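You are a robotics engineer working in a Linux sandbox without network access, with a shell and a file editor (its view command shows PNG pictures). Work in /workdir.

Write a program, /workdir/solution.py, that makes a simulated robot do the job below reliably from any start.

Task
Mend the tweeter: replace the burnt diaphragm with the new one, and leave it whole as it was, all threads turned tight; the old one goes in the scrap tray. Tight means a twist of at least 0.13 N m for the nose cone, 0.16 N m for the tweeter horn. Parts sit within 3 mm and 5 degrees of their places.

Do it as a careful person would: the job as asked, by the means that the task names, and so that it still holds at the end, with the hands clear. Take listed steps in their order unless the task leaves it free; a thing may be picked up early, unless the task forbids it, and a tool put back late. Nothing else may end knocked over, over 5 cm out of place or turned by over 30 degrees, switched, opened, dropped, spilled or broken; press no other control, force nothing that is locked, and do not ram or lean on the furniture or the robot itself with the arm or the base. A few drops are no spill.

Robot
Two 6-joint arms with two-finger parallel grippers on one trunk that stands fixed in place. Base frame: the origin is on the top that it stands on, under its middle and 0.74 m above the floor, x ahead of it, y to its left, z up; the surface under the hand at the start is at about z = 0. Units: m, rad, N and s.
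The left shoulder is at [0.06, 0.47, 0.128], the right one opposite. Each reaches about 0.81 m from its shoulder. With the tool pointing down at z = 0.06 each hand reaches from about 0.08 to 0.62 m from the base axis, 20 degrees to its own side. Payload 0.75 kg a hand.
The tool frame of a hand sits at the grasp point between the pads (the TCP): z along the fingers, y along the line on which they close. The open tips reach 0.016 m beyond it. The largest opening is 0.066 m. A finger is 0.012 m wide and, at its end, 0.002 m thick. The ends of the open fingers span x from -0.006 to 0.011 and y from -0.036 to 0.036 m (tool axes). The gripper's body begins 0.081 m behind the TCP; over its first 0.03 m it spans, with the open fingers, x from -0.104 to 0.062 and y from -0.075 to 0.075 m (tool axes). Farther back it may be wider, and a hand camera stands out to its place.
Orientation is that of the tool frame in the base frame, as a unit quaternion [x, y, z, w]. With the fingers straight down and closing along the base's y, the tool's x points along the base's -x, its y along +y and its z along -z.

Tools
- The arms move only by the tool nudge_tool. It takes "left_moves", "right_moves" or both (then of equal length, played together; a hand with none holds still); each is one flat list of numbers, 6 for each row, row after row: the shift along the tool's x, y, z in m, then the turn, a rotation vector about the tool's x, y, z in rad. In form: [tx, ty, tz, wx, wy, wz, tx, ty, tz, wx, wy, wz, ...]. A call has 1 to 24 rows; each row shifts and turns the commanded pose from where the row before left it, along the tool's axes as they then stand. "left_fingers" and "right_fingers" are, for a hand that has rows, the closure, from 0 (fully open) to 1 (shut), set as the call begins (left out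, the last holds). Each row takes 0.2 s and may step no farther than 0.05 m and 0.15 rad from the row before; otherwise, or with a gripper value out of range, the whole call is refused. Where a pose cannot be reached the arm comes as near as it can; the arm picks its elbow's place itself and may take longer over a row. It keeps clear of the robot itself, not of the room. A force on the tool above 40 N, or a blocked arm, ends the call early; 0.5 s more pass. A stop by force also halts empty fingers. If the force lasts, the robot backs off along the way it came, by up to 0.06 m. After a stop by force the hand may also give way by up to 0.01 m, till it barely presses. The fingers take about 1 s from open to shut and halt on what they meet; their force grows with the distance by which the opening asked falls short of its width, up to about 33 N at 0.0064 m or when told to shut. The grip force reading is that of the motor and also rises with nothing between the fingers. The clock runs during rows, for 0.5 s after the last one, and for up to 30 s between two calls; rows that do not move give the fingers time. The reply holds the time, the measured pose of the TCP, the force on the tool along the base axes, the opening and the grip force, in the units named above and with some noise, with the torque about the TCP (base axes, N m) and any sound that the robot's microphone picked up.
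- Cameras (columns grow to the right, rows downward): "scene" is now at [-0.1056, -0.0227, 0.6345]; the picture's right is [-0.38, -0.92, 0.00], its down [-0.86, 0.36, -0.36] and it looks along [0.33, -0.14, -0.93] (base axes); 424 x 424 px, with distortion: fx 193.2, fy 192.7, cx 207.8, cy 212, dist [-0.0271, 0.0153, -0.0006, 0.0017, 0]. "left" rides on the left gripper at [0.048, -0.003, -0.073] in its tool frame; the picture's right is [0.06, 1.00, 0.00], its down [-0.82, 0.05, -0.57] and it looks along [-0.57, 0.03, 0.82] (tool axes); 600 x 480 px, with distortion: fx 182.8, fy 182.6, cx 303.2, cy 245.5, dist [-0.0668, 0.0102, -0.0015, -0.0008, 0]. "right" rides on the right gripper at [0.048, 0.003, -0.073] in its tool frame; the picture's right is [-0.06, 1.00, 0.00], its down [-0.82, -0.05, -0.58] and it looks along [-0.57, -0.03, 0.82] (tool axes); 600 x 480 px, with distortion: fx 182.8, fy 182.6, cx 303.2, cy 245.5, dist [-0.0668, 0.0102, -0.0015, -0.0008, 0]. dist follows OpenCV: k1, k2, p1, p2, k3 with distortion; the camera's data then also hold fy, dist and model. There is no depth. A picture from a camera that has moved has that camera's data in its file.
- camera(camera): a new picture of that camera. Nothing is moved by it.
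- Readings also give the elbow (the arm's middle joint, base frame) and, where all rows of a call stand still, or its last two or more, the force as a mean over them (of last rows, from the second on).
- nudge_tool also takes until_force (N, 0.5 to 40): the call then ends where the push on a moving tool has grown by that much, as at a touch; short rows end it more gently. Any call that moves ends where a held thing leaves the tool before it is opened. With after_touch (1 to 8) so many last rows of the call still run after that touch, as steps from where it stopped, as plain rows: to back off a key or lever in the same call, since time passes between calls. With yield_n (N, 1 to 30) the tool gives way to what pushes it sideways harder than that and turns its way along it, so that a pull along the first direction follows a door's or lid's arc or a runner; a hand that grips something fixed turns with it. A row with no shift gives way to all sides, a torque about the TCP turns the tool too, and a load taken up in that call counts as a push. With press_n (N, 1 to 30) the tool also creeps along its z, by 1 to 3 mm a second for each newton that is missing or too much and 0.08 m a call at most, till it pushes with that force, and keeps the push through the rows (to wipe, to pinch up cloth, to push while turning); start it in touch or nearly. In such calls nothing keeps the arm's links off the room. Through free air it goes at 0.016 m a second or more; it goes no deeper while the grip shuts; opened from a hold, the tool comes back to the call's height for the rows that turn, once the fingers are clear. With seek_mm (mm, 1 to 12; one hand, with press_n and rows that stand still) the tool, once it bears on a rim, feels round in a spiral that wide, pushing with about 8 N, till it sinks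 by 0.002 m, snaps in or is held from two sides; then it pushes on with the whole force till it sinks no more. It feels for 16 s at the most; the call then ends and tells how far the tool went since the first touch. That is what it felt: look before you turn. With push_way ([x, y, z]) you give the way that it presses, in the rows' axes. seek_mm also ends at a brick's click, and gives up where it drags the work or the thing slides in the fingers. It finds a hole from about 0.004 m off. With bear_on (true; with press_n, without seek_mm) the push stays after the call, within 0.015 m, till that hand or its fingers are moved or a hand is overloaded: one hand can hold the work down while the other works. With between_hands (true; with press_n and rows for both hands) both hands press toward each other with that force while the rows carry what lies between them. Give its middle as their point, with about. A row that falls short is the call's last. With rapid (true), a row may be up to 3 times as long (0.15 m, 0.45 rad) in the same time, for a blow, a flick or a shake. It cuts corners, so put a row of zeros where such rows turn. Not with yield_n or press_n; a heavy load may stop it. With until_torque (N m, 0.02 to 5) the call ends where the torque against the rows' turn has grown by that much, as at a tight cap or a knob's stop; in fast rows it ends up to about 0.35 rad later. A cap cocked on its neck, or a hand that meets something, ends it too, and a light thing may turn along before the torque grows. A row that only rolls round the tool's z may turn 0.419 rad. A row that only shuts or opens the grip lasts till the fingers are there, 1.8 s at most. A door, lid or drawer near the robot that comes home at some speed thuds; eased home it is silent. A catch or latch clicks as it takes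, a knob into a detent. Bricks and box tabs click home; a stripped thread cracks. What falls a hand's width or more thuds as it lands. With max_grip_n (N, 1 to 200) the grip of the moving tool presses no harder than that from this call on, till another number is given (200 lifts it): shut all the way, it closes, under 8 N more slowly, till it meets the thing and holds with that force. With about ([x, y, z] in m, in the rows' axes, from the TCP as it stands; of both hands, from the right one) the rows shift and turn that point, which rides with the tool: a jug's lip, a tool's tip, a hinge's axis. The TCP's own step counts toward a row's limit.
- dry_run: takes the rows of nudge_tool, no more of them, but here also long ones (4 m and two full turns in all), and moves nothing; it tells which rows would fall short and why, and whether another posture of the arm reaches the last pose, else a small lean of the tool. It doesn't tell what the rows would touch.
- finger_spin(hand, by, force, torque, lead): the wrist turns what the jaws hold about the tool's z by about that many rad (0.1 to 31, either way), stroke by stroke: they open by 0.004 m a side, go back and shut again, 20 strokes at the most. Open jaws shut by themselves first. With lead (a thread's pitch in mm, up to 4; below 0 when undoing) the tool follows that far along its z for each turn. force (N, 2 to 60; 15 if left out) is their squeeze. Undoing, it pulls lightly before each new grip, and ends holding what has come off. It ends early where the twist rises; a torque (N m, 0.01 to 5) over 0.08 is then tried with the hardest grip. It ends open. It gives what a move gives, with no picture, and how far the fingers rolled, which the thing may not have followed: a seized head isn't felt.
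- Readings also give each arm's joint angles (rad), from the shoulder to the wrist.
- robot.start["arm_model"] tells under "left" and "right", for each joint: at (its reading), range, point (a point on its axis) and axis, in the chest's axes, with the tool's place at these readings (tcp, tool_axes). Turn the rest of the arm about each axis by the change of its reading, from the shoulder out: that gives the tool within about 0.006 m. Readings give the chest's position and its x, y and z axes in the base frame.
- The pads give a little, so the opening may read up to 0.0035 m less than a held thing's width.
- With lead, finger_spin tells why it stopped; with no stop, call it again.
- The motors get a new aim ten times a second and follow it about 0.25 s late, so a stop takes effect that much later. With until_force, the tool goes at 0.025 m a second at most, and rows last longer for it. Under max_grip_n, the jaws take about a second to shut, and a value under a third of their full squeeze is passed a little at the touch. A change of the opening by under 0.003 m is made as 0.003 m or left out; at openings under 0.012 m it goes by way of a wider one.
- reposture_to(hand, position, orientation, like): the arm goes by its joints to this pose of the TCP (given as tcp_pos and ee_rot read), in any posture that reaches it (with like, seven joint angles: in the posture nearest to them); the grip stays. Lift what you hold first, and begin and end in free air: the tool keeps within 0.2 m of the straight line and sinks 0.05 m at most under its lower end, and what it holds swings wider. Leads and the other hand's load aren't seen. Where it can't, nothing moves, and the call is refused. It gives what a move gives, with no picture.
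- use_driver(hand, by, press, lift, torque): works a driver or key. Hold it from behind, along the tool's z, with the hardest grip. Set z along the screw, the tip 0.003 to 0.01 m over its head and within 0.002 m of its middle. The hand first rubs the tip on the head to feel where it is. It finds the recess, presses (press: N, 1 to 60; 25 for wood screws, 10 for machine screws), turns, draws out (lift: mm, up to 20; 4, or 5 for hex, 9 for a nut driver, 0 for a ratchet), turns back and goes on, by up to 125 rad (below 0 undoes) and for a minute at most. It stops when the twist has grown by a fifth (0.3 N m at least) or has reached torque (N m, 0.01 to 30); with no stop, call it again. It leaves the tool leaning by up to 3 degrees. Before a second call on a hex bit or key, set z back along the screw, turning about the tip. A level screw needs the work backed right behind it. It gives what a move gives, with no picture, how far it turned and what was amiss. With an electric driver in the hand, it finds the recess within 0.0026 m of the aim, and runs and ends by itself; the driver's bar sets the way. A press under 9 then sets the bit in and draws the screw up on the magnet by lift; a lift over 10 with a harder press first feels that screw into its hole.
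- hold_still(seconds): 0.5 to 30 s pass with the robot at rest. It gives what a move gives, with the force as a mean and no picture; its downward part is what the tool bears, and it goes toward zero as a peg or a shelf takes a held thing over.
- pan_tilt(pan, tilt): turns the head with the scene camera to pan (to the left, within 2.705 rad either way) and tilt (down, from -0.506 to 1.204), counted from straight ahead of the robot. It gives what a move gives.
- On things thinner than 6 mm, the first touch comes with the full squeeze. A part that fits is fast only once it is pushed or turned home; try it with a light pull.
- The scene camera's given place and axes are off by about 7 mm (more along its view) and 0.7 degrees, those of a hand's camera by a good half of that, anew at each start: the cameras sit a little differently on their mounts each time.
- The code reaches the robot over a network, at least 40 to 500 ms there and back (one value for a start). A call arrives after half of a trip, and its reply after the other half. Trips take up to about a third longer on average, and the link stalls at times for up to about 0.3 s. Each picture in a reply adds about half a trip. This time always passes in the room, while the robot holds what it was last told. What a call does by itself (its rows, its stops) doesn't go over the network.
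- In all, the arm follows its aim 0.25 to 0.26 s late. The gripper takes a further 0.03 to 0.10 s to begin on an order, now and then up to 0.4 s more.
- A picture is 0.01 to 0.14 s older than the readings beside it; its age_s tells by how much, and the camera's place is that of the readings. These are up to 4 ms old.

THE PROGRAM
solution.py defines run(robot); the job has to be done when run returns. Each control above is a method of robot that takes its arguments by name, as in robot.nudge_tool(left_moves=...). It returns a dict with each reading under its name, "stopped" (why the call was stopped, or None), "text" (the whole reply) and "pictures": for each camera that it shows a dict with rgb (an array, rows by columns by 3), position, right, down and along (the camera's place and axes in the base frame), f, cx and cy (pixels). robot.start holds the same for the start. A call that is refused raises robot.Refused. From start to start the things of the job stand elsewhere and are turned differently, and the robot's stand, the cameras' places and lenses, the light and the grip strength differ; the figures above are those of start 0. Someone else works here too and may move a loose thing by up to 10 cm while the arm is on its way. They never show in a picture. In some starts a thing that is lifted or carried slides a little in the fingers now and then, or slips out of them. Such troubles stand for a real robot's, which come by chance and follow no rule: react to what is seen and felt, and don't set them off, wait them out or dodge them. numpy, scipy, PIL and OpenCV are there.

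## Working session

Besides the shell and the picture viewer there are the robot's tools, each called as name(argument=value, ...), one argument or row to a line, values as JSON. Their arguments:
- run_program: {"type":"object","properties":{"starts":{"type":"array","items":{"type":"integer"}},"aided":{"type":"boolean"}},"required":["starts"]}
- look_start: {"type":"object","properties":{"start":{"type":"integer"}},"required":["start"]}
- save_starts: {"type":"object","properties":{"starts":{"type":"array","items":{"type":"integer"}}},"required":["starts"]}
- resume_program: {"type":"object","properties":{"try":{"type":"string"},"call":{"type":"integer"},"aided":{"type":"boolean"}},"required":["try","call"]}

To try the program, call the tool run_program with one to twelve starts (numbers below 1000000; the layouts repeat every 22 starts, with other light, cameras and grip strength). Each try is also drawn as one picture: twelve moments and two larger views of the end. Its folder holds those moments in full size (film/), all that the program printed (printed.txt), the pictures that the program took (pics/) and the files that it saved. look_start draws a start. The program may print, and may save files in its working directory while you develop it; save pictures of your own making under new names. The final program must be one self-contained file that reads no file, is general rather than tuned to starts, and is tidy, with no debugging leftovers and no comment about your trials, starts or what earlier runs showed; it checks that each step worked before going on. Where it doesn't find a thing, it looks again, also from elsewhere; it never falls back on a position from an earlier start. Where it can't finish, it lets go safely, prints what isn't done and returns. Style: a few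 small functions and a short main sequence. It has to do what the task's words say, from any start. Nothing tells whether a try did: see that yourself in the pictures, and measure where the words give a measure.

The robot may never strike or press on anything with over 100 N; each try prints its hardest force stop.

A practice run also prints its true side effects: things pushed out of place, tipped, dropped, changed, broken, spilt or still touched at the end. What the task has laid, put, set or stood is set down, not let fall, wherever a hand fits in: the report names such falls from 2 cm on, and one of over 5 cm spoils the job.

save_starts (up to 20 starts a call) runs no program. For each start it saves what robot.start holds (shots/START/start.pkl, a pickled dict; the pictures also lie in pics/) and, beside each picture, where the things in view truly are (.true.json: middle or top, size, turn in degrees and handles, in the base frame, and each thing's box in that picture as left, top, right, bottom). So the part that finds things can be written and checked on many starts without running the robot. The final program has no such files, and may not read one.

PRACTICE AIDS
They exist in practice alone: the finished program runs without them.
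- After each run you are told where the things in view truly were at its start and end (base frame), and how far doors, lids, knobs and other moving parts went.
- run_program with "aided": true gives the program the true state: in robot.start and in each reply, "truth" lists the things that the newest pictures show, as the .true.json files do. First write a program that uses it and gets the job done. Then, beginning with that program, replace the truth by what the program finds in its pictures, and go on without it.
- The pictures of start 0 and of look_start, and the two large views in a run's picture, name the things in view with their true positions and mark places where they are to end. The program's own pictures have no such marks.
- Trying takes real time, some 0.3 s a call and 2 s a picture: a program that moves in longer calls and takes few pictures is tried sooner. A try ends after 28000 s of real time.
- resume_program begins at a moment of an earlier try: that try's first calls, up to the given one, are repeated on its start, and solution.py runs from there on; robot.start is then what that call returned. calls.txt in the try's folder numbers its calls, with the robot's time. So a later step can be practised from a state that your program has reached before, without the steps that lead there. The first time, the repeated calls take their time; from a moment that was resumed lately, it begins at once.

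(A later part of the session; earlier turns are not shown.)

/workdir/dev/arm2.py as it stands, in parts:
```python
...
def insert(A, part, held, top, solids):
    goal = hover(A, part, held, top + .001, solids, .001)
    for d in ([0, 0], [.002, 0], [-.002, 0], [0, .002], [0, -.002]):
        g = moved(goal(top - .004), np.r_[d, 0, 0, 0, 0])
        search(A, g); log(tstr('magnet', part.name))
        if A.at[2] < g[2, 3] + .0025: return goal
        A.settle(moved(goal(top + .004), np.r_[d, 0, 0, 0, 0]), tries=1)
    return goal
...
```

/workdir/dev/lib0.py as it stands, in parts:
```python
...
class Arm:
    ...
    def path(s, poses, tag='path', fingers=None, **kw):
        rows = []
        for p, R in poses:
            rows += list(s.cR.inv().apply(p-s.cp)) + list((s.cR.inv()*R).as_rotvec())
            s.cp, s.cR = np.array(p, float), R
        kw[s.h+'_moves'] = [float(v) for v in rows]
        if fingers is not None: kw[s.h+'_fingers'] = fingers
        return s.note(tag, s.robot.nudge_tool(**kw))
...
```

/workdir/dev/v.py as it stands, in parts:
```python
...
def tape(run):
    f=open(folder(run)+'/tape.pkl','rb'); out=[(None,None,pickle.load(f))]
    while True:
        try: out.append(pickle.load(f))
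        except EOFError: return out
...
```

```bash
cd /workdir && for d in runs/021_start{1,21,11,8} runs/022_start1{01,02,03,04,07,10,12,13}; do echo $d; grep -E "slide_home/|put_on/open|put_on/glide" $d/log.txt | grep "TRUE new" | sed -E 's/ q6 [^ ]+//; s/Tz.*TRUE/TRUE/' | cut -c1-200; done
```

```text
runs/021_start1
213 put_on/slide_home/glide t463 r foot [-1.5 0.1 56.6] lag [-0.8 3 8.3] tilt [0 0.3] F [-0.1 0.6 2] TRUE new  [-1 0 56.5] y49 t1 my-86  
214 put_on/slide_home/glide t465 r foot [-1.1 0 42.7] lag [0 2.9 8.7] tilt [-0.1 -0.2] F [-1 -3.2 6.6] TRUE new  [0 -1 42.5] y49 t0 my-86  
215 put_on/slide_home/stir t470 r foot [-0.5 0.6 42.4] lag [0.4 0.5 5.4] tilt [0.3 0.3] F [-0.6 -1.1 4.5] TRUE new  [1 0 42.5] y49 t1 my-86  
217 put_on/open t473 r tcp [-0.7 1.5 61.4] lag [0.5 0.9 5.4] tilt [0 0.2] F [1.1 2 1.1] TRUE new  [1 0 40.5] y50 t0 my-86  
218 put_on/glide t476 r tcp [-0.8 0.4 106] lag [-2.3 -2.2 -5.3] tilt [0 0.3] F [-0.1 0.8 -3] TRUE new  [1 0 40.5] y50 t0 my-86  
runs/021_start21
214 put_on/slide_home/glide t446 r foot [-1.2 0.8 52] lag [-0.6 3.7 5.8] tilt [-0.4 -0.4] F [-0.7 1.2 2.3] TRUE new  [-1 0 52.5] y51 t1 my-93  
215 put_on/slide_home/glide t447 r foot [-0.8 0.7 41.8] lag [2.4 3.6 8.3] tilt [-0.3 -0.3] F [-0.1 -0.2 9.5] TRUE new  [0 0 42.5] y51 t0 my-93  
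216 put_on/slide_home/stir t452 r foot [-0.4 1.3 41.6] lag [0.5 0.5 4.6] tilt [-0.2 0.1] F [-0.7 -3.8 7] TRUE new  [0 0 42.5] y52 t0 my-93  
218 put_on/open t454 r tcp [-0.3 3.7 61.3] lag [1.4 2.7 4.1] tilt [-0.2 0.5] F [-0.4 -0.5 1.7] TRUE new  [0 0 40.5] y52 t0 my-93  
219 put_on/glide t457 r tcp [-0.1 1.4 103.4] lag [-0.7 -1.3 -7.7] tilt [0 -0.2] F [-0.5 -0.1 -2.7] TRUE new  [0 0 40.5] y52 t0 my-93  
runs/021_start11
219 put_on/slide_home/glide t460 r foot [-1 -0.5 52.9] lag [-0.4 1.8 6.6] tilt [0.1 -0.2] F [0.2 1.4 2.1] TRUE new  [0 -1 52.5] y33 t0 my-91  
220 put_on/slide_home/glide t462 r foot [-0.9 -0.2 42.9] lag [-0.1 2.9 7.7] tilt [0.1 0] F [1.4 2.1 2.5] TRUE new  [0 -1 42.5] y33 t0 my-91  
221 put_on/slide_home/stir t467 r foot [-0.7 0.6 40.3] lag [0.2 0.6 3.3] tilt [0.1 0.4] F [-0.3 0.6 3.7] TRUE new  [0 0 40.5] y33 t1 my-91  
223 put_on/open t468 r tcp [-0.6 0.3 64.2] lag [0.1 0.6 3.2] tilt [-0.3 0.4] F [-0.6 -0.5 0.5] TRUE new  [0 0 40.5] y33 t0 my-91  
224 put_on/glide t471 r tcp [0.6 -0.9 102.8] lag [0.1 -3.5 -9] tilt [0 -0.1] F [0.7 0.6 -4.3] TRUE new  [0 0 40.5] y33 t0 my-91  
runs/021_start8
226 put_on/slide_home/glide t491 r foot [-1.2 0.6 57] lag [2 3.2 9.4] tilt [0 0.3] F [0.9 1 2.9] TRUE new  [0 1 54.5] y309 t1 my-54  
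227 put_on/slide_home/glide t492 r foot [-1 0.2 42.2] lag [2.2 2.7 8.6] tilt [-0.1 0.2] F [-0.1 1.3 4] TRUE new  [0 1 40.5] y309 t1 my-54  
228 put_on/slide_home/stir t497 r foot [-1.2 0.4 42.1] lag [-0.1 0.1 5.1] tilt [0 0.3] F [-0.6 -4.2 5.5] TRUE new  [0 1 40.5] y309 t0 my-54  
230 put_on/open t499 r tcp [-1.1 2.5 67] lag [0.4 1.8 4.8] tilt [0 0.7] F [1 -1.3 1.5] TRUE new  [0 1 40.5] y309 t0 my-54  
231 put_on/glide t502 r tcp [-0.9 1.3 104.5] lag [-3.5 -0.7 -7.2] tilt [-0.4 0] F [-1 -0.4 -3.5] TRUE new  [0 1 40.5] y309 t0 my-54  
runs/022_start101
210 put_on/slide_home/glide t458 r foot [-0.1 1.4 53.7] lag [1.2 3.2 6.6] tilt [0.3 -0.3] F [0.8 0.5 3.1] TRUE new  [0 1 52.5] y336 t0 my-80  
211 put_on/slide_home/glide t459 r foot [-1.2 1.2 40.8] lag [-1.2 3.7 7] tilt [-0.2 -0.4] F [-0.4 0.2 5.3] TRUE new  [0 1 40.5] y336 t0 my-80  
212 put_on/slide_home/stir t464 r foot [-0.8 1.3 40.6] lag [0.3 0 3.6] tilt [0.4 0.1] F [-0.3 -2.6 3.8] TRUE new  [0 1 40.5] y337 t0 my-80  
214 put_on/open t466 r tcp [-0.2 2.1 61] lag [-0.2 1.8 3.8] tilt [-0.3 0.8] F [-0.5 -2.9 0.2] TRUE new  [0 1 40.5] y337 t0 my-80  
215 put_on/glide t470 r tcp [0.3 1.7 103.6] lag [0.4 -1.1 -7.6] tilt [-0.1 0.3] F [0.4 0 -3.1] TRUE new  [0 1 40.5] y337 t0 my-80  
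runs/022_start102
233 put_on/slide_home/glide t487 r foot [0.3 -0.8 55.8] lag [1.2 1.6 9.1] tilt [0 0] F [0.5 0.7 2.2] TRUE new  [0 0 55.5] y329 t1 my-110  
234 put_on/slide_home/glide t489 r foot [0.2 -0.3 42.2] lag [1.1 2.1 8.3] tilt [0 0] F [0.3 1.3 3.3] TRUE new  [0 0 41.5] y329 t0 my-110  
235 put_on/slide_home/stir t494 r foot [-0.2 -0.2 40.7] lag [-0.4 0 3.7] tilt [-0.1 0.3] F [0.2 0.8 2.3] TRUE new  [0 0 40.5] y329 t0 my-110  
237 put_on/open t496 r tcp [0.5 0.3 62.5] lag [0.5 0.3 3.5] tilt [-0.1 0.4] F [0.3 0.7 0.7] TRUE new  [0 0 40.5] y329 t0 my-110  
238 put_on/glide t499 r tcp [1 -0.8 104.4] lag [1.5 -3.5 -7.4] tilt [0.2 -0.1] F [0.6 0 -3.7] TRUE new  [0 0 40.5] y329 t0 my-110  
runs/022_start103
213 put_on/slide_home/glide t451 r foot [-0.9 -0.2 57.1] lag [0.7 1.9 7.8] tilt [-0.2 0.2] F [-0.3 0.4 2.7] TRUE new  [0 0 56.5] y131 t0 my-74  
214 put_on/slide_home/glide t452 r foot [-0.3 0.1 42.3] lag [1.3 2.8 8.4] tilt [0.3 -0.1] F [1.1 0.9 1.4] TRUE new  [0 0 41.5] y131 t1 my-74  
215 put_on/slide_home/stir t458 r foot [-0.5 0.8 41.2] lag [-0.2 0.5 4.2] tilt [0 0.3] F [0.4 1.9 1.9] TRUE new  [0 1 40.5] y131 t0 my-74  
217 put_on/open t459 r tcp [-0.2 -0.1 61.8] lag [-0.2 0 3.7] tilt [-0.4 0.3] F [-0.7 -2 -0.4] TRUE new  [0 1 40.5] y131 t0 my-74  
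218 put_on/glide t462 r tcp [0.3 0.5 104.5] lag [1.1 -2.3 -7.1] tilt [-0.2 0] F [0.8 -0.2 -3.9] TRUE new  [0 1 40.5] y131 t0 my-74  
runs/022_start104
218 put_on/slide_home/glide t461 r foot [0.3 -0.2 56.1] lag [1.7 1.3 7.2] tilt [0 0] F [1.2 1.4 2.6] TRUE new  [0 0 56.5] y97 t0 my-78  
219 put_on/slide_home/glide t463 r foot [0.1 0.2 42.1] lag [1.5 2.7 7.4] tilt [0 -0.1] F [-0.2 -0.7 1.9] TRUE new  [0 0 42.5] y97 t0 my-78  
220 put_on/slide_home/stir t468 r foot [-0.2 0.6 39.9] lag [-0.3 0.3 2.9] tilt [-0.1 0.1] F [-2 -4 1] TRUE new  [0 1 40.5] y97 t0 my-78  
222 put_on/open t470 r tcp [-0.2 1.7 61.8] lag [-0.1 0.8 2.9] tilt [0 0.1] F [-0.2 -1.4 -0.6] TRUE new  [0 1 40.5] y97 t0 my-78  
223 put_on/glide t473 r tcp [0 0.6 104.3] lag [-1.6 -1.8 -6.9] tilt [0 0.1] F [0.5 0.3 -3.9] TRUE new  [0 1 40.5] y97 t0 my-78  
runs/022_start107
216 put_on/slide_home/glide t482 r foot [-0.3 0.3 55.2] lag [0.2 2.2 7.5] tilt [0.1 0.1] F [-0.5 0.8 3.2] TRUE new  [1 0 54.5] y280 t0 my-106  
217 put_on/slide_home/glide t483 r foot [-1.4 0.7 41.5] lag [-0.8 2.9 7] tilt [-0.3 0.1] F [-1.1 2 1.9] TRUE new  [0 1 41.5] y280 t1 my-106  
218 put_on/slide_home/stir t488 r foot [-1.3 0.5 40.8] lag [0 -0.1 3.8] tilt [0.3 0.1] F [-1 -0.4 2.8] TRUE new  [0 1 40.5] y280 t0 my-106  
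220 put_on/open t491 r tcp [-0.4 2.2 61.1] lag [0.3 1.2 3.5] tilt [0.4 0.5] F [0.3 1.5 1.3] TRUE new  [0 1 40.5] y280 t0 my-106  
221 put_on/glide t494 r tcp [-1.1 1.6 103.7] lag [-3 -0.8 -7.8] tilt [0.1 0.3] F [-0.5 0.8 -4] TRUE new  [0 1 40.5] y280 t0 my-106  
runs/022_start110
215 put_on/slide_home/glide t437 r foot [0.4 -0.1 53.9] lag [1.3 2.6 5.6] tilt [-0.1 0.1] F [0.9 -0.2 2.5] TRUE new  [1 0 54.5] y187 t0 my-85  
216 put_on/slide_home/glide t439 r foot [0.3 0.4 45.4] lag [1.2 2.9 8.8] tilt [-0.1 0.1] F [-0.4 -0.7 10.2] TRUE new  [0 1 46.5] y187 t0 my-85  
217 put_on/slide_home/stir t444 r foot [0.2 0.1 39.7] lag [-0.1 -0.4 2.7] tilt [-0.2 0.5] F [0.5 -1.2 -0.5] TRUE new  [0 0 40.5] y187 t0 my-85  
219 put_on/open t446 r tcp [0.1 0.3 60.8] lag [0 -0.3 2.8] tilt [0.3 0.3] F [0.6 -1.5 -0.1] TRUE new  [0 0 40.5] y187 t0 my-85  
220 put_on/glide t449 r tcp [-1.1 0.8 103.6] lag [-1.6 -2 -6.8] tilt [-0.2 0.1] F [-1.5 0.3 -3.9] TRUE new  [0 0 40.5] y187 t0 my-85  
runs/022_start112
220 put_on/slide_home/glide t485 r foot [-0.2 -0.7 54.6] lag [1.5 1.5 6.8] tilt [0 0] F [0.4 1.3 2.2] TRUE new  [1 -1 53.5] y59 t0 my-84  
221 put_on/slide_home/glide t487 r foot [-0.6 0 43.8] lag [1.1 2.9 8.2] tilt [0 -0.1] F [0.9 -0.6 2.4] TRUE new  [0 -1 42.5] y59 t0 my-84  
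222 put_on/slide_home/stir t492 r foot [-0.7 0.8 41.5] lag [-0.1 0.6 4.5] tilt [0.1 0.3] F [-1.3 -2.2 2.3] TRUE new  [0 0 40.5] y59 t0 my-84  
224 put_on/open t494 r tcp [0.1 0.7 61] lag [-0.1 0.7 4.5] tilt [-0.1 0.3] F [0 -2.8 1.2] TRUE new  [0 0 40.5] y59 t0 my-84  
225 put_on/glide t497 r tcp [0.5 0 104.1] lag [0.4 -2.7 -7.4] tilt [0.1 0.1] F [-0.1 0 -3.9] TRUE new  [0 0 40.5] y59 t0 my-84  
runs/022_start113
207 put_on/slide_home/glide t451 r foot [-0.4 1.4 56.8] lag [0.5 2.4 7.1] tilt [-0.2 0.1] F [0 0.3 2.1] TRUE new  [-1 1 55.5] y41 t1 my-103  
208 put_on/slide_home/glide t452 r foot [-0.6 1.2 46.6] lag [0.9 2.2 11] tilt [-0.2 0] F [0 -2.3 12.2] TRUE new  [-1 1 45.5] y41 t2 my-103  
209 put_on/slide_home/stir t458 r foot [-0.8 1 40.6] lag [-0.1 -0.3 3.7] tilt [-0.2 0.2] F [-0.6 -3.8 3.3] TRUE new  [-1 0 40.5] y40 t1 my-103  
211 put_on/open t460 r tcp [-1.3 2.7 62.7] lag [0.4 1.3 3.8] tilt [-0.5 0.5] F [0.3 -0.7 0.7] TRUE new  [-1 0 40.5] y40 t0 my-103  
212 put_on/glide t463 r tcp [-0.3 0.9 104.7] lag [-1 -1.8 -6.4] tilt [-0.3 0.1] F [0.8 0 -3.8] TRUE new  [-1 0 40.5] y40 t0 my-103  
```

```bash
cd /workdir && python3 dev/v.py 022_start100 | tr ')' '\n' | tail -42 | tr '\n' ' '; cat shots/0/pics/000_scene.true.json 2>/dev/null | head -c 2500 || ls shots/0
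```

```text
, (82, 'regrip/grip_on_tweeter/look' , (87, 'regrip/grip_on_tweeter/look' , (94, 'regrip/grip_on_tweeter/look' , (99, 'unscrew/comes_up/look' , (101, 'unscrew/comes_up/look' , (103, 'take_off/look' , (109, 'set_down' , (112, 'set_down' , (115, 'take_off/look' , (119, 'take_off/look' , (121, 'take_off/grip_on_tweeter/look' , (127, 'take_off/look' , (132, 'set_down' , (135, 'set_down' , (138, 'take_off/look' , (141, 'take_off/look' , (143, 'take_off/grip_on_tweeter/look' , (150, 'take_off/look' , (155, 'scrap' , (159, 'scrap/set_down' , (162, 'scrap/set_down' , (167, 'hand_over/find_tweeter/fit_mount' , (168, 'hand_over/find_tweeter/look' , (170, 'hand_over/find_tweeter/look' , (176, 'hand_over/pick_up' , (179, 'hand_over/pick_up' , (182, 'hand_over/pick_up' , (186, 'hand_over/look' , (190, 'hand_over/set_down' , (193, 'hand_over/set_down' , (199, 'pick_up' , (202, 'pick_up' , (207, 'pick_up' , (212, 'put_on/enter/look' , (216, 'put_on/enter/look' , (218, 'put_on/enter/look' , (220, 'put_on/enter/look' , (222, 'put_on/enter/look' , (224, 'put_on/enter/look' , (226, 'put_on/enter/look' , (230, 'put_on/slide_home/look' ] {"time_s": 0.0, "things": [{"name": "tweeter magnet", "centre": [0.16, -0.122, 0.037], "size": [0.16, 0.125, 0.074], "yaw": -87.0, "tilt": 0, "foot_top_z": [0.0, 0.074], "box": [179, 179, 234, 225]}, {"name": "new diaphragm", "centre": [0.166, 0.067, 0.016], "size": [0.04, 0.04, 0.015], "yaw": 160.0, "tilt": 0, "foot_top_z": [0.008, 0.023], "box": [148, 211, 161, 224]}, {"name": "nose cone", "centre": [0.16, -0.122, 0.082], "size": [0.02, 0.02, 0.032], "yaw": -87.0, "tilt": 0, "foot_top_z": [0.066, 0.098], "box": [203, 188, 209, 196]}, {"name": "tweeter horn", "centre": [0.16, -0.122, 0.067], "size": [0.056, 0.056, 0.054], "yaw": -87.0, "tilt":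 0, "foot_top_z": [0.04, 0.094], "box": [197, 182, 214, 205]}, {"name": "burnt diaphragm", "centre": [0.16, -0.122, 0.047], "size": [0.04, 0.04, 0.015], "yaw": -87.0, "tilt": 0, "foot_top_z": [0.04, 0.055]}, {"name": "scrap", "top": [0.123, -0.292, 0.004], "size": [0.124, 0.094], "yaw": -93.0}, {"name": "tweeter leaflet", "centre": [0.395, -0.11, 0.133], "size": [0.42, 0.193, 0.265], "yaw": -91.0, "tilt": 0, "foot_top_z": [0.0, 0.265], "box": [108, 63, 239, 190]}, {"name": "scrap tray", "centre": [0.123, -0.292, 0.014], "size": [0.13, 0.1, 0.028], "yaw": -93.0, "tilt": 0, "foot_top_z": [0.0, 0.028], "box": [233, 175, 276, 211]}, {"name": "peg board", "centre": [0.108, 0.173, 0.008], "size": [0.2, 0.16, 0.015], "yaw": -102.0, "tilt": 0, "foot_top_z": [0.0, 0.015], "box": [99, 219, 163, 275]}]}
```

```bash
cd /workdir/dev && cat > /tmp/e.py <<'E'
import sys; sys.path.insert(0,'/workdir/dev')
from v import *
for s in (100,101,102,103,104,105,106,107,108,110,112,113):
    C=tape(f'022_start{s}')
    tr=[t for t in C[0][2]['truth'] if t['name']=='scrap tray']
    lf=[t for t in C[0][2]['truth'] if 'leaflet' in t['name']]
    E=np.array([c[2]['right_elbow'] for c in C if 'right_elbow' in c[2]]); P=np.array([c[2]['right_tcp_pos'] for c in C if 'right_elbow' in c[2]])
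    i=np.argmin(E[:,1])
    print(s,'tray',tr and (tr[0]['centre'][:2],tr[0]['yaw']),'leaf',lf and (lf[0]['centre'][:2],lf[0]['yaw']),'min elbow',i,E[i],'tcp',P[i].round(3))
    for j,c in enumerate(C):
        if 'leant' in c[2].get('text',''): print('   ',j,'from',C[j-1][2]['right_tcp_pos'],C[j-1][2]['right_elbow'],'to',c[2]['right_tcp_pos'],c[2]['right_elbow'])
print(C[0][2]['arm_model']['right'])
E
python3 /tmp/e.py
```

```text
100 tray ([0.193, -0.241], -90.0) leaf ([0.406, 0.006], -90.0) min elbow 131 [ 0.0099 -0.4812  0.4301] tcp [ 0.3   -0.424  0.258]
101 tray ([0.193, -0.274], -112.0) leaf ([0.399, -0.068], -91.0) min elbow 108 [ 0.033  -0.5068  0.43  ] tcp [ 0.193 -0.275  0.132]
102 tray ([0.21, -0.234], -117.0) leaf ([0.407, -0.035], -91.0) min elbow 4 [ 0.0059 -0.4799  0.429 ] tcp [ 0.299 -0.424  0.258]
103 tray ([0.205, -0.218], -123.0) leaf ([0.401, 0.068], -91.0) min elbow 4 [ 0.0061 -0.4799  0.429 ] tcp [ 0.299 -0.424  0.259]
104 tray ([0.14, -0.255], -61.0) leaf ([0.393, -0.021], -86.0) min elbow 115 [ 0.0472 -0.5071  0.431 ] tcp [ 0.141 -0.243  0.131]Traceback (most recent call last):
  File "/tmp/e.py", line 11, in <module>
    if 'leant' in c[2].get('text',''): print('   ',j,'from',C[j-1][2]['right_tcp_pos'],C[j-1][2]['right_elbow'],'to',c[2]['right_tcp_pos'],c[2]['right_elbow'])
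                                                            ~~~~~~~~~^^^^^^^^^^^^^^^^^
KeyError: 'right_tcp_pos'
```

```bash
cd /workdir && for s in 101 103 106 107; do grep -E " set_down/(settle|glide|open)|scrap/set_down|hand_over/set_down" runs/022_start$s/log.txt | grep -v LOOK | sed -E 's/ q6 [^ ]+//; s/Tz.*TRUE/TRUE/; s/tilt \[[^]]*\]//; s/ y[0-9]+ t.*//' | awk '/settle/{l=$0;next} /glide/&&l{print l; print; l=""}' | cut -c1-170; echo; done
```

```text
 56 set_down/settle t125 r foot [191.5 -391.3 12.3] lag [-0.4 0.2 0.3]  F [0.2 0.1 -1.3] TRUE horn [191 -401 10]
 57 set_down/glide t127 r foot [192.3 -391.3 1.4] lag [3.4 0.2 10.9]  F [-7 0.1 21.1] TRUE horn [192 -401 0]
103 set_down/settle t227 r foot [269.7 -419.3 11.7] lag [0.7 0.1 -0.3]  F [2.8 -0.1 -1.2] TRUE nose [269 -427 15]
104 set_down/glide t228 r foot [268.5 -419 -3.4] lag [2.9 0.5 7]  F [0.5 0.6 6.4] TRUE nose [268 -427 0]
125 set_down/settle t274 r foot [152 -464.9 12.5] lag [-0.2 -0.2 0.5]  F [2.1 0.3 -0.3] TRUE bush [153 -473 15.5]
126 set_down/glide t276 r foot [151.4 -464.7 -3.7] lag [2.8 -1.4 5.2]  F [-2.8 0.7 12] TRUE bush [153 -473 0.5]
151 scrap/set_down/settle t328 r foot [32 -216.5 16.4] lag [0.6 0 0.4]  F [0.6 0.5 -1.3] TRUE burn [34 -220 17.5]
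152 scrap/set_down/glide t330 r foot [31 -216.8 2.2] lag [2.5 2 6.8]  F [-2.2 -3.5 20.2] TRUE burn [33 -220 3.5]
182 hand_over/set_down/settle t394 l foot [36.5 73.5 27.8] lag [0.5 0.3 0.3]  F [-0.9 -0.7 0.2] TRUE new  [36 73 28.5]
183 hand_over/set_down/glide t395 l foot [36 73.9 14.1] lag [1.9 -1.9 10.5]  F [0.6 1.4 13.8] TRUE new  [35 73 15.5]

 58 set_down/settle t124 r foot [282.4 -284.6 12.8] lag [-0.3 1.1 0.8]  F [-1.5 -0.5 -1.2] TRUE horn [280 -287 14]
 59 set_down/glide t126 r foot [284 -285 -0.9] lag [3.1 3 9.8]  F [-0.4 0.1 13] TRUE horn [281 -287 0]
106 set_down/settle t227 r foot [240.1 -353 12.5] lag [0.8 -0.1 0.5]  F [1.6 -0.2 -1.1] TRUE nose [237 -355 13]
107 set_down/glide t229 r foot [240.5 -352.7 -0.7] lag [5 0.6 9.1]  F [-1.8 -0.8 14.9] TRUE nose [238 -355 0]
127 set_down/settle t272 r foot [361.1 -297.6 11.8] lag [-1.2 0.3 -0.2]  F [1.9 0.6 -0.7] TRUE bush [360 -298 11.5]
128 set_down/glide t274 r foot [360.8 -298.3 0.2] lag [1.6 1 11.8]  F [-8 -1.9 9.6] TRUE bush [360 -299 0.5]
154 scrap/set_down/settle t326 r foot [69 -189.4 16.9] lag [-0.6 0.8 0.9]  F [1.2 1.8 -1.1] TRUE burn [69 -190 16.5]
155 scrap/set_down/glide t328 r foot [69.6 -188.2 4.5] lag [1.2 5.4 9.8]  F [-3 -3.1 18.9] TRUE burn [69 -189 3.5]
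185 hand_over/set_down/settle t390 l foot [29.2 76.4 26.1] lag [0.1 0.1 -1.4]  F [-0.6 0 -1.9] TRUE new  [28 77 26.5]
186 hand_over/set_down/glide t392 l foot [27.5 74.9 15.2] lag [-1.2 -4.4 11]  F [-0.9 -1.2 12.4] TRUE new  [26 76 15.5]

 55 set_down/settle t112 r foot [198.2 -245.1 13.4] lag [-0.1 -0.3 1.4]  F [-0.6 0.2 -2.2] TRUE horn [201 -246 9]
 56 set_down/glide t114 r foot [198.9 -245.6 4.7] lag [3.1 0.9 15.2]  F [-6.8 -5.9 20] TRUE horn [202 -246 0]
104 set_down/settle t214 r foot [283 -251.6 10.9] lag [0 -0.5 -1.1]  F [1.4 -0.3 -1.5] TRUE nose [287 -254 6]
105 set_down/glide t216 r foot [284.4 -251 4.4] lag [4.3 1.6 15.6]  F [-2.1 -1.6 12.6] TRUE nose [288 -253 0]
128 set_down/settle t268 r foot [198.1 -319.5 11.4] lag [0 0 -0.6]  F [0.8 0.7 -2.7] TRUE bush [203 -321 6.5]
129 set_down/glide t270 r foot [199.9 -319.8 4.8] lag [4.9 1.3 14.5]  F [-4.1 -4 22.6] TRUE bush [204 -321 0.5]

 59 set_down/settle t135 r foot [173.1 -257.2 11.6] lag [-0.5 0.4 -0.4]  F [0.8 -0.1 -2.4] TRUE horn [177 -259 9]
 60 set_down/glide t137 r foot [174.6 -258.4 2.4] lag [3.4 1.2 12.4]  F [-3.5 -1 19.4] TRUE horn [178 -260 0]
109 set_down/settle t250 r foot [252.7 -263.6 10.8] lag [-1.5 -0.4 -1.2]  F [-1 -0.4 -1] TRUE nose [258 -267 8]
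110 set_down/glide t252 r foot [255.2 -262.9 3.3] lag [3.8 2.1 14.2]  F [-3.4 -0.6 15] TRUE nose [260 -266 0]
129 set_down/settle t292 r foot [142.4 -328.7 11.6] lag [0.2 -0.2 -0.4]  F [1.6 -0.1 -0.6] TRUE bush [147 -331 7.5]
130 set_down/glide t294 r foot [143.3 -328.5 1.9] lag [4.5 1.3 10.9]  F [-6.3 -3.5 22.9] TRUE bush [148 -331 0.5]
157 scrap/set_down/settle t352 r foot [-26.7 -183 15] lag [-0.1 -0.5 -1]  F [0.3 0.4 0] TRUE burn [-26 -181 13.5]
158 scrap/set_down/glide t353 r foot [-26.2 -180.8 5.3] lag [1.2 5.1 10.2]  F [-2.1 -3.4 21] TRUE burn [-25 -179 3.5]
188 hand_over/set_down/settle t418 l foot [65.8 46.2 25.6] lag [-1.4 -0.1 -1.9]  F [0.4 -1 -1] TRUE new  [63 50 26.5]
189 hand_over/set_down/glide t420 l foot [68.2 45.4 14.4] lag [0.3 -3.9 11]  F [-0.7 0.2 7.2] TRUE new  [65 49 15.5]
```

```bash
cd /workdir/dev && cat > /tmp/e.py <<'E'
import sys; sys.path.insert(0,'/workdir/dev')
from v import *
for s in (104,105,106,107,108,110,112,113):
    C=tape(f'022_start{s}')
    tr=[t for t in C[0][2]['truth'] if t['name']=='scrap tray']
    lf=[t for t in C[0][2]['truth'] if 'leaflet' in t['name']]
    C=[c for c in C if 'right_elbow' in c[2]]
    E=np.array([c[2]['right_elbow'] for c in C]); P=np.array([c[2]['right_tcp_pos'] for c in C])
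    i=np.argmin(E[:,1])
    print(s,'tray',tr and (tr[0]['centre'][:2],tr[0]['yaw']),'leaf',lf and (lf[0]['centre'][:2],lf[0]['yaw']),'min elbow',i,E[i],'tcp',P[i].round(3))
    for j,c in enumerate(C):
        if 'leant' in c[2].get('text',''): print('   ',j,'from',P[j-1].round(3),E[j-1],'to',P[j].round(3),E[j])
print({k:np.round(v,3).tolist() for k,v in C[0][2]['arm_model']['right'].items()})
E
python3 /tmp/e.py; cd ..; cat runs/022_*/log.txt | grep -E "(take_off|pick_up)/glide t[0-9]+ . tcp" | sed -E 's/.*F \[[^ ]+ [^ ]+ ([^ ]+)\].*/\1/' | sort -n | awk '{a[NR]=$1} END{print NR, a[1], a[int(NR*.1)], a[int(NR/2)], a[int(NR*.9)], a[NR-2], a[NR-1], a[NR]}'
```

```text
104 tray ([0.14, -0.255], -61.0) leaf ([0.393, -0.021], -86.0) min elbow 115 [ 0.0472 -0.5071  0.431 ] tcp [ 0.141 -0.243  0.131]
    122 from [ 0.15 -0.26  0.05] [ 0.0588 -0.473   0.4338] to [ 0.298 -0.422  0.259] [ 0.0131 -0.4799  0.4302]
105 tray ([0.154, -0.215], -60.0) leaf ([0.4, -0.004], -88.0) min elbow 121 [ 0.01   -0.4801  0.4298] tcp [ 0.296 -0.422  0.255]
106 tray ([0.13, -0.226], -69.0) leaf ([0.403, 0.117], -91.0) min elbow 3 [ 0.0072 -0.4799  0.429 ] tcp [ 0.299 -0.422  0.259]
107 tray ([0.147, -0.22], -113.0) leaf ([0.391, 0.072], -92.0) min elbow 114 [ 0.0571 -0.4801  0.434 ] tcp [ 0.145 -0.218  0.126]
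108 tray ([0.114, -0.241], -108.0) leaf ([0.403, 0.026], -93.0) min elbow 126 [ 0.0192 -0.547   0.4209] tcp [ 0.144 -0.284  0.155]
    125 from [ 0.107 -0.238  0.052] [ 0.058  -0.4771  0.434 ] to [ 0.144 -0.285  0.155] [ 0.0178 -0.5469  0.421 ]
110 tray ([0.123, -0.292], -93.0) leaf ([0.395, -0.11], -91.0) min elbow 110 [ 0.0341 -0.556   0.4199] tcp [ 0.122 -0.281  0.124]
112 tray ([0.136, -0.223], -108.0) leaf ([0.388, 0.024], -89.0) min elbow 116 [ 0.057  -0.4819  0.4342] tcp [ 0.126 -0.215  0.128]
    123 from [ 0.145 -0.227  0.05 ] [ 0.0679 -0.4439  0.433 ] to [ 0.297 -0.422  0.257] [ 0.0151 -0.48    0.4301]
113 tray ([0.202, -0.316], -97.0) leaf ([0.384, -0.036], -87.0) min elbow 106 [-0.0019 -0.533   0.4211] tcp [ 0.197 -0.311  0.13 ]
92 0.2 1.6 2.4 2.9 3.4 3.7 11Traceback (most recent call last):
  File "/tmp/e.py", line 13, in <module>
    print({k:np.round(v,3).tolist() for k,v in C[0][2]['arm_model']['right'].items()})
             ~~~~~~~~^^^^^
    return _wrapfunc(a, 'round', decimals=decimals, out=out)
    return _wrapit(obj, method, *args, **kwds)
    result = getattr(arr, method)(*args, **kwds)
numpy._core._exceptions._UFuncOutputCastingError: Cannot cast ufunc 'multiply' output from dtype('float64') to dtype('bool') with casting rule 'same_kind'
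```

```bash
cd /workdir/dev && cat g1.py; python3 g1.py 022_start101 2>&1 | cut -c1-170 | tail -45
```

```text
# g1.py RUN... : in-hand fits against the truth (tool frame, mm)
from v import *
for run in sys.argv[1:]:
    print(run)
    for k,m in marks(run).items():
        for name,T,s in m['fits'][:1]:
            if not(m['part'] and name in m['part']): continue
            tr={t['name']:t for t in m['truth']}; P=[p for p in (HORN,CONE,BUSH,BURNT,NEW) if p.name==m['part']][0]
            t=[v for n,v in tr.items() if P.name in n]; G=inv(m['tool'])@T; out=''
            tw=[f for f in m['fits'] if f[0]=='tweeter' and f[2]>.42]
            if t and tw:
                W=tw[0][1]; rel=np.array(t[0]['centre'])-flat(tr['tweeter magnet']['centre'])-P.height/2*UP
                true=apply(inv(m['tool']),W[:3,3]+W[:3,:3]@rot(-heading(W)*UP)@rel); out=f'true {np.round(1000*(true-m["grasp"][:3,3]),1)} t{t[0]["tilt"]}'
            print(' ',k,m['tag'][-18:].ljust(18),name.ljust(5),f'{s:.2f}','fit',np.round(1000*(G-m['grasp'])[:3,3],1),np.round(np.degrees(G[:2,2]),1),out)
022_start101
  44 crew/comes_up/look horn  0.52 fit [ 0.  -0.2  0.9] [0.8 0.1] true [-0.1 -0.1 -0.4] t1
  46 crew/comes_up/look horn  0.55 fit [0.3 0.3 0.8] [ 0.6 -0.5] true [-0.4 -0.1 -0.7] t1
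  52 take_off/look      horn  0.54 fit [0.8 0.6 0.5] [ 0.1 -1. ] true [-1.2 -0.4 -0.3] t1
  58 set_down           horn  0.47 fit [ 4.2 -0.4  1.9] [-4.8  0.6] 
  94 crew/comes_up/look cone  0.49 fit [0.9 0.1 0.5] [-1.1  0.5] true [-0.5 -0.1  0.3] t1
  96 crew/comes_up/look cone  0.42 fit [0.5 0.1 1.3] [-0.8  0.2] true [-0.3 -0.7  0.4] t1
  98 take_off/look      cone  0.56 fit [ 0.2 -0.1  1.9] [-0.  -0.3] true [-0.6 -0.2  0.3] t1
  105 set_down           cone  0.48 fit [-0.2 -0.1  2.8] [ 0.5 -0.1] 
  122 take_off/look      bush  0.25 fit [-1.   0.2  2.7] [ 0.6 -0.3] true [ 0.4 -0.1 -0.2] t0
  127 set_down           bush  0.32 fit [-0.2  0.1  1.4] [ 0.2 -0.2] 
  144 take_off/look      burnt 0.98 fit [-0.6 -0.1  2.2] [ 0.3 -0.1] true [1.2 0.2 1.1] t0
  149 scrap              burnt 0.95 fit [-0.7 -0.   2.3] [ 0.2 -0.1] 
  153 scrap/set_down     burnt 0.35 fit [ 1.9 -0.  -0.7] [-0.2 -0.1] 
  177 hand_over/pick_up  new   0.58 fit [ 0.3 -0.4 -0.3] [1.2 0.2] 
  181 hand_over/look     new   0.70 fit [ 0.6  0.2 -0.7] [ 1.  -0.8] true [ 0.2 -0.2 -0.7] t1
  184 hand_over/set_down new   0.67 fit [ 0.6  0.2 -0.8] [ 0.9 -0.6] 
  200 pick_up            new   0.73 fit [-0.4  0.2  0.4] [ 0.5 -0.3] 
  205 put_on/enter/look  new   0.67 fit [-0.9  0.1  1.1] [1.7 0.3] true [-0.5  0.6  1.4] t0
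  207 put_on/enter/look  new   0.64 fit [-0.7  0.1  0.9] [ 1.3 -0.2] true [-0.8 -0.   1. ] t0
  209 put_on/enter/look  new   0.63 fit [-0.7  0.1  1. ] [1.1 0.1] true [-0.9 -0.2  0.9] t1
  213 on/slide_home/look new   0.53 fit [-1.  0.  1.] [1.7 0.2] true [-0.6  0.4 -0.1] t0
  227 pick_up            bush  0.33 fit [-0.9 -0.1  1.5] [0.4 0.3] 
  232 put_on/enter/look  bush  0.25 fit [-1.3 -0.1  3.1] [0.6 0.2] true [-0.9  0.3  1.5] t2
  234 put_on/enter/look  bush  0.32 fit [-0.7 -0.2  2.5] [0.4 0.2] true [-1.3 -0.4  1. ] t2
  236 put_on/enter/look  bush  0.42 fit [-1.2  0.   3.1] [0.6 0.1] true [-0.6  0.3  0.7] t2
  239 on/slide_home/look bush  0.28 fit [-0.9 -0.1  2.2] [0.4 0.2] true [-0.5  0.1  0.6] t1
  255 pick_up            cone  0.51 fit [-0.4  0.   0.8] [-0.3  0.3] 
  262 put_on/enter/look  cone  0.48 fit [-0.9 -0.1  1.8] [0.8 0. ] true [-0.8 -0.5  0.9] t1
  264 put_on/enter/look  cone  0.52 fit [-0.9  0.   1.9] [0.9 0.1] true [-1.7  0.1  0.3] t1
  266 put_on/enter/look  cone  0.50 fit [-0.1  0.2  0.4] [-0.4  0. ] true [-1.  -0.1  0.5] t0
  310 pick_up            horn  0.47 fit [ 2.2 -0.3  0.4] [-1.8  0.6] 
  316 put_on/enter/look  horn  0.50 fit [1.7 0.2 0.9] [-1.8 -0.6] true [-2.2 -1.   5.5] t1
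  320 put_on/enter/look  horn  0.47 fit [ 1.3 -0.   1.1] [-1.4 -0.6] true [-2.1  0.1  4.9] t1
  323 put_on/enter/look  horn  0.50 fit [-0.8 -0.8  2.1] [0.3 0.8] true [-2.2 -0.2  4.9] t1
  325 put_on/enter/look  horn  0.45 fit [-0.8  0.   0.9] [ 1.  -0.4] true [-3.9 -0.   4.2] t0
```

```bash
cd /workdir && grep -v -E "FIT" runs/021_start10/log.txt | sed -E 's/tilt \[[^]]*\]//' | cut -c1-260 | tail -32 | grep -v "^ *File\|^    " ; grep -n -i -E "slid|slip|left the" -r runs/0*/log.txt runs/0*/calls.txt | cut -c1-120 | head
```

```text
 36 unscrew/grip_on_tweeter/grip t75 r tcp [0.3 -0.4 85.1] lag [0.8 -0.5 0.3]  q6 2.841 F [1.1 3.1 1.5] Tz 0.04 w 54.8 32.7 TRUE horn [0 0 43] y288 t0 my-115  
 37 take_off/unscrew/roll t78 r foot [-0.1 -0.1 43.6] lag [0.2 -0.7 -0.1]  q6 -2.831 F [0.4 -3.9 -0.5] Tz -0.07 w 54.8 32.5 TRUE horn [0 0 44] y253 t0 my-115  
 38 take_off/unscrew/open t80 r tcp [-0.1 -0.4 86.2] lag [0.4 -0.6 0.1]  q6 -2.836 F [-0.5 -2.1 -1.3] Tz -0.04 w 65.8 0 TRUE horn [0 0 44] y254 t0 my-115  
 39 take_off/unscrew/roll t84 r tcp [0.8 0.6 86.3] lag [1.3 0.4 0.2]  q6 2.826 F [1.3 3.1 -0.2] Tz 0.1 w 65.8 0 TRUE horn [0 0 44] y254 t0 my-115  
 40   LOOK take_off/unscrew/grip_on_tweeter True tweeter moved [0.2 -0.5] yaw 63.1 sag -3.2 lean [-0.2 -1.4] tcp [0.6 1.1 86.7] 
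 41 unscrew/grip_on_tweeter/grip t85 r tcp [0 0.3 86.9] lag [0.7 -0.4 0.4]  q6 2.84 F [0.7 2.5 1.5] Tz 0.07 w 55.7 32.4 TRUE horn [0 0 44] y254 t0 my-115  
 42 take_off/unscrew/roll t89 r foot [-0.2 0.1 44.6] lag [0.4 -0.3 -0.5]  q6 -2.831 F [0.7 2.7 0.4] Tz -0.04 w 55.7 32.9 TRUE horn [0 1 45] y219 t1 my-115  
 43   LOOK take_off/unscrew/comes_up True tweeter moved [-0.5 0.1] yaw 63.1 sag -3.1 lean [0 -1.3] foot [0.2 0 44.7] TRUE horn [0 1 45] y219 t1 my-115
 44 unscrew/comes_up/glide t90 r foot [-0.5 -0.8 49.2] lag [-0.6 -2.4 -10.6]  q6 -2.847 F [0.6 1.2 -5.9] Tz -0.05 w 55.7 32.7 TRUE horn [-1 0 49] y219 t0 my-115  
 45   LOOK take_off/unscrew/comes_up True tweeter moved [0.2 0.1] yaw 63.1 sag -3.3 lean [-0.1 -1.4] foot [-0.7 -0.8 49] TRUE horn [-1 0 49] y219 t0 my-115
 46 take_off/glide t92 r foot [-0.1 -0.1 61.5] lag [-1.1 -1.9 -10.4]  q6 -2.847 F [1 0.2 -4.5] Tz -0.01 w 55.7 32.7 TRUE horn [0 1 62] y219 t1 my-115  
 47 take_off/glide t94 r foot [0.4 0.1 73.3] lag [-0.9 -1.4 -11.3]  q6 -2.847 F [0.7 1.1 -6.2] Tz -0.05 w 55.7 32.8 TRUE horn [0 1 74] y219 t1 my-115  
 48 take_off/glide t95 r foot [-0.5 0.4 86.5] lag [-1.3 -1.2 -11]  q6 -2.847 F [-0.7 0.4 -4.4] Tz -0.04 w 55.7 33.3 TRUE horn [-1 1 87] y219 t1 my-115  
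 49 take_off/glide t97 r foot [0 1.2 101.3] lag [-1.2 -0.4 -8.1]  q6 -2.847 F [0.8 0.5 -3.4] Tz 0 w 52.2 0.1 TRUE horn [0 0 45] y215 t0 my-115  
 50 take_off/glide t98 r foot [-0.1 0.3 103.9] lag [0 0 0]  q6 -2.847 F [0.2 -0.1 0.3] Tz 0.03 w 0 25.9 TRUE horn [0 0 45] y215 t0 my-115 STOP stopped in row 1 (right hand): the held thing left the tool; the commanded pose is now the measured one NOTE stopped 
Traceback (most recent call last):
<run_path>.Trouble: stopped in row 1 (right hand): the held thing left the tool; the commanded pose is now the measured one
 50 real seconds 169
runs/017_start1/log.txt:445:341 grip t667.2 r p [24.8 -9.2 114.4] lag [0 0 0] tilt [0.6 1.1] q6 -2.857 F [-0.2 0.3 1.3] 
runs/017_start1/log.txt:465:355 creep t710.7 r p [22.8 -8.4 114.5] lag [0 0 0] tilt [0.9 1.5] q6 -0.871 F [0.7 1.5 1.6] 
runs/019_start10/log.txt:78: 64 take_off/unscrew/roll t132 r foot [3.9 3.8 47] lag [0 0 0] tilt [0.4 0.8] q6 -2.84 F [-0
runs/019_start10/log.txt:97:<run_path>.Trouble: stopped in row 15 (right hand): the held thing left the tool; the comman
runs/021_start1/log.txt:248:213 put_on/slide_home/glide t463 r foot [-1.5 0.1 56.6] lag [-0.8 3 8.3] tilt [0 0.3] q6 1.6
runs/021_start1/log.txt:249:214 put_on/slide_home/glide t465 r foot [-1.1 0 42.7] lag [0 2.9 8.7] tilt [-0.1 -0.2] q6 1.
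runs/021_start1/log.txt:250:215 put_on/slide_home/stir t470 r foot [-0.5 0.6 42.4] lag [0.4 0.5 5.4] tilt [0.3 0.3] q6 1
runs/021_start1/log.txt:253:216   LOOK put_on/slide_home True tweeter moved [-0.3 -0.4] yaw 92.7 sag -2.3 lean [-0.3 0.7
runs/021_start1/log.txt:284:240 put_on/slide_home/glide t526 r foot [-0.1 -0.7 57.5] lag [1.4 1.8 6.8] tilt [-0.1 0.2] q
runs/021_start1/log.txt:285:241 put_on/slide_home/stir t531 r foot [0.1 -0.7 52.1] lag [0.2 -0.1 0.1] tilt [0.1 0.2] q6 
```

```bash
cd /workdir && grep -E "^3(0[3-9]|1[0-9]|2[0-9]) " runs/022_start101/log.txt | grep -v "FIT tweeter" | sed -E 's/ q6 [^ ]+//; s/Tz [^ ]+//' | cut -c1-200; cd dev; for s in 102 103 104 107 110 112 113; do python3 g1.py 022_start$s | grep -E "put_on/enter/look" | awk '{if($3!=l){print}; l=$3}' | sed -E 's/put_on.enter.look//' | cut -c1-110; done
```

```text
303 viewpoints/travel/settle t694 r tcp [202.6 -380 128.6] lag [3.7 4.9 -5.4] tilt [-0.7 1.3] F [-0.4 -0.4 0.1]  w 66 0 TRUE nose [0 0 66] y255 t0 my-77  
304   FIT horn 0.52 moved [-0.8 0.1 -0.1] tilt [0.7 0.2] at [349.5 -453.7 1.4]
305 pick_up/settle t698 r tcp [195.9 -384.7 81] lag [-0.6 0 -0.4] tilt [-0.2 0.2] F [-0.1 0.3 -1]  w 66 0.1 TRUE nose [0 0 66] y255 t0 my-77  
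306   FIT horn 0.35 moved [-0.4 0.9 0] tilt [0.6 0.3] at [349.4 -454.7 1.3]
307 pick_up/glide t702 r tcp [197.3 -385.6 41.8] lag [3.7 0.7 4] tilt [-0.2 -0.1] F [0.4 0.3 2.5]  w 66 0.1 TRUE nose [0 0 66] y255 t0 my-77  
308 pick_up/grip_loose/settle t705 r tcp [197 -386.4 43.4] lag [0.7 -0.7 0.1] tilt [0.3 -0.1] F [-0.7 -0.4 -0.1]  w 66 0.1 TRUE nose [0 0 66] y255 t0 my-77  
309 pick_up/grip_loose/grip t707 r tcp [196.9 -385.9 43.4] lag [-0.1 0.5 0] tilt [0.3 -0.2] F [-0.7 0.2 -1.1]  w 54.4 33.2 TRUE nose [0 0 66] y255 t0 my-77  
310   FIT horn 0.47 moved [-2.1 -0.5 -0.4] tilt [1.5 0.9] at [347.6 -455.5 1]
311 pick_up/glide t709 r foot [196.4 -385.8 21.5] lag [-3.2 0.9 -5.2] tilt [-0.2 -0.1] F [-0.3 0.6 -4.7]  w 54.4 32.3 TRUE horn [201 -394 20] y340 t1 my-77  
312 put_on/travel t714 r foot [2.4 -5 119.8] lag [2 -3.8 -8.2] tilt [0.5 -1.7] F [-1 -5.7 -3.5]  w 54.4 32.7 TRUE horn [4 -5 114] y310 t2 my-77  
313 put_on/travel/settle t718 r foot [1.9 -3.2 117.4] lag [1.6 -1.8 -10.7] tilt [0.4 -1.9] F [-0.8 -0.8 -1]  w 54.4 33 TRUE horn [4 -3 112] y310 t2 my-77  
314 put_on/roll t721 r foot [3.8 -2.1 117.6] lag [0.7 0.6 0.3] tilt [0.5 -1.7] F [-0.4 1.6 -0.9]  w 54.4 33.1 TRUE horn [3 -2 112] y212 t2 my-77  
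315 put_on/enter/settle t724 r foot [0.3 0.8 111.4] lag [0.2 0.7 -0.6] tilt [0.2 0.1] F [0.5 2.3 -1.8]  w 54.4 33.2 TRUE horn [-1 0 106] y212 t1 my-77  
316   FIT horn 0.5 moved [1 1.3 -0.9] tilt [-1.6 -1.3] at [154.7 -66.8 110.6]
316   LOOK put_on/enter True tweeter moved [-0.6 -1] yaw 102 sag -5.9 lean [-2.6 -1] foot [1 1.3 111.5] TRUE horn [-1 0 106] y212 t1 my-77
317 put_on/enter/settle t728 r foot [0.6 0.2 104] lag [0.6 0.3 1] tilt [0 -0.1] F [1.1 2.9 -0.7]  w 54.4 32.6 TRUE horn [-1 -2 98] y212 t1 my-77  
318 put_on/enter/settle t732 r foot [0 -0.5 102] lag [0.1 -0.3 -1] tilt [-0.1 -0.2] F [-0.3 0.9 -2.6]  w 54.4 33 TRUE horn [-1 -3 97] y212 t1 my-77  
319 put_on/enter/settle t735 r foot [-1.1 -0.2 103.1] lag [-1.1 -0.1 0.1] tilt [0 -0.1] F [-0.1 1.8 -2.9]  w 54.4 32.3 TRUE horn [-2 -2 98] y212 t1 my-77  
320   FIT horn 0.47 moved [0.6 1.1 -1.1] tilt [-1.2 -0.8] at [152.3 -69 102]
320   LOOK put_on/enter True tweeter moved [-0.2 0] yaw 102 sag -6 lean [-2.5 -1] foot [-1 -0.2 102.9] TRUE horn [-2 -2 98] y212 t1 my-77
321 put_on/enter/glide t738 r foot [-0.8 1 75.3] lag [-1.4 2.3 7.5] tilt [0 0.1] F [-0.3 0.6 0.8]  w 54.4 32.5 TRUE horn [-2 -1 70] y212 t1 my-77  
322 put_on/enter/glide t740 r foot [-0.5 1.4 52.1] lag [-2.1 3.4 8.8] tilt [0.1 0.1] F [-1.2 0.3 7.2]  w 54.4 32.3 TRUE horn [-2 -1 47] y212 t1 my-77  
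323   FIT horn 0.5 moved [-1.1 -0.2 -2.1] tilt [0.7 -0.2] at [150.9 -68.7 50]
323   LOOK put_on/enter True tweeter moved [0 0.5] yaw 101.6 sag -6.3 lean [-2.4 -0.9] foot [-0.7 0.8 51.9] TRUE horn [-2 -1 47] y212 t1 my-77
324 put_on/enter/stir t746 r foot [2.2 3.2 49.3] lag [1.9 2.3 7.3] tilt [0.4 1.2] F [-0.5 -0.4 4.3]  w 54.4 33 TRUE horn [0 0 45] y213 t0 my-77  
325   FIT horn 0.45 moved [-0.4 -0.6 -0.9] tilt [-0.2 -0.1] at [154.4 -66.8 48.4]
325   LOOK put_on/enter True tweeter moved [0.1 0] yaw 101.5 sag -6.3 lean [-2.3 -0.8] foot [2 3.2 49.3] TRUE horn [0 0 45] y213 t0 my-77
326 put_on/run_down/roll t753 r foot [1.1 3.7 48] lag [1.3 2.6 7.3] tilt [0.6 1.3] F [0.5 -2.7 3.9]  w 54.4 33.1 TRUE horn [0 0 43] y248 t0 my-77  
327 run_down/regrip/open t754 r tcp [-0.5 2.1 89.1] lag [0.1 2.8 6.4] tilt [0.2 1.2] F [0.3 -2.8 1]  w 65.6 0.1 TRUE horn [0 0 43] y248 t0 my-77  
328 run_down/regrip/roll t758 r tcp [-0.3 1.6 88.1] lag [0.3 2.3 5.4] tilt [0.1 1.1] F [-0.7 -3.2 -0.6]  w 65.6 0.1 TRUE horn [0 0 43] y248 t0 my-77  
329   LOOK run_down/regrip/grip_on_tweeter True tweeter moved [0.2 0.2] yaw 101.4 sag -6.1 lean [-2.4 -0.9] tcp [-0.5 1.5 88.3] 
  227   new   0.84 fit [-0.4  0.1  0.8] [ 0.4 -0.2] true [0.2 0.4 0.5] t1
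  258   bush  0.46 fit [-1.7  0.2  3.8] [ 0.9 -0.5] true [-0.1 -0.3  0.4] t1
  289   cone  0.43 fit [0.3 0.  0.5] [-0.1  0.2] true [-0.6 -0.3  1.1] t1
  366   horn  0.46 fit [ 1.2  0.3 -0.6] [-1.4 -0.9] true [-1.8  0.5  3.6] t1
  208   new   0.73 fit [-0.5 -0.   0.9] [0.8 0.4] true [-0.1 -0.3  1.4] t0
  235   bush  0.44 fit [-1.8  0.1  3.1] [0.7 0. ] true [-1.   0.6  1.2] t0
  276   cone  0.56 fit [-0.5 -0.1  1.4] [1.1 0.2] true [ 0.  -0.7  0.4] t1
  330   horn  0.52 fit [0.6 0.1 0.1] [ 0.6 -0.5] true [-0.2  0.  -0. ] t1
  213   new   0.63 fit [ 0.3 -0.   0.5] [ 1.3 -0.2] true [-0.2 -0.2  0.5] t0
  244   bush  0.25 fit [-0.5 -0.1  1.9] [0.  0.2] true [-1.1  0.5 -0.5] t1
  277   cone  0.53 fit [-1.5 -0.3  1.9] [1.1 0.4] true [-1.6 -1.   0.7] t1
  330   horn  0.44 fit [2.2 0.1 0.2] [-2.7 -0.7] true [-1.3  0.   4.4] t1
  211   new   0.73 fit [-0.4  0.1  0.7] [1.  0.2] true [-1.  -0.3  0.1] t0
  240   bush  0.31 fit [-0.  -0.   0.6] [ 0.4 -0.2] true [-1.5  0.5 -1.8] t1
  272   cone  0.44 fit [-0.5  0.   0. ] [0.5 0.8] true [-0.6 -0.2 -1.1] t0
  330   horn  0.37 fit [-1.1  1.4  3.6] [ 0.6 -2. ] true [0.5 0.2 6.4] t2
  210   new   0.64 fit [ 0.7  0.  -0.4] [-0.2  0.4] true [ 0.3  0.6 -0.3] t1
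  237   bush  0.57 fit [-1.4 -0.1  2.7] [ 0.7 -0.1] true [-0.2  0.5 -0.4] t0
  283   cone  0.48 fit [-0.2 -0.1  0.7] [ 0.1 -0.1] true [-0.6  0.1  1.4] t2
  336   horn  0.53 fit [-0.8  0.3  1. ] [ 0.8 -1.1] true [ 0.5 -0.4 -0.5] t1
  214   new   0.75 fit [-0.6  0.1  1.4] [1.2 0. ] true [-1.5 -0.2  1.6] t0
  243   bush  0.35 fit [-1.6 -0.1  3. ] [0.9 0.1] true [-1.2 -0.4 -0.6] t1
  272   cone  0.33 fit [-0.4  0.4 -0.1] [-0.   0.8] true [-2.1  0.3  0.2] t0
  327   horn  0.55 fit [-0.   0.2  0.5] [ 0.5 -0.2] true [-0.6  0.1 -0.2] t0
  202   new   0.67 fit [-0.7  0.1  1.7] [1.7 0.4] true [-0.1  0.9  1.2] t0
  229   bush  0.24 fit [-1.1 -0.1  0.9] [ 0.6 -0.2] true [-2.2 -0.4 -0. ] t0
  258   cone  0.42 fit [ 0.6 -0.1 -0.4] [-0.7  0.3] true [-1.1 -0.3 -0. ] t1
  312   horn  0.56 fit [0.  0.2 0.9] [-0.5 -0.5] true [-0.2  0.6  1. ] t1
```

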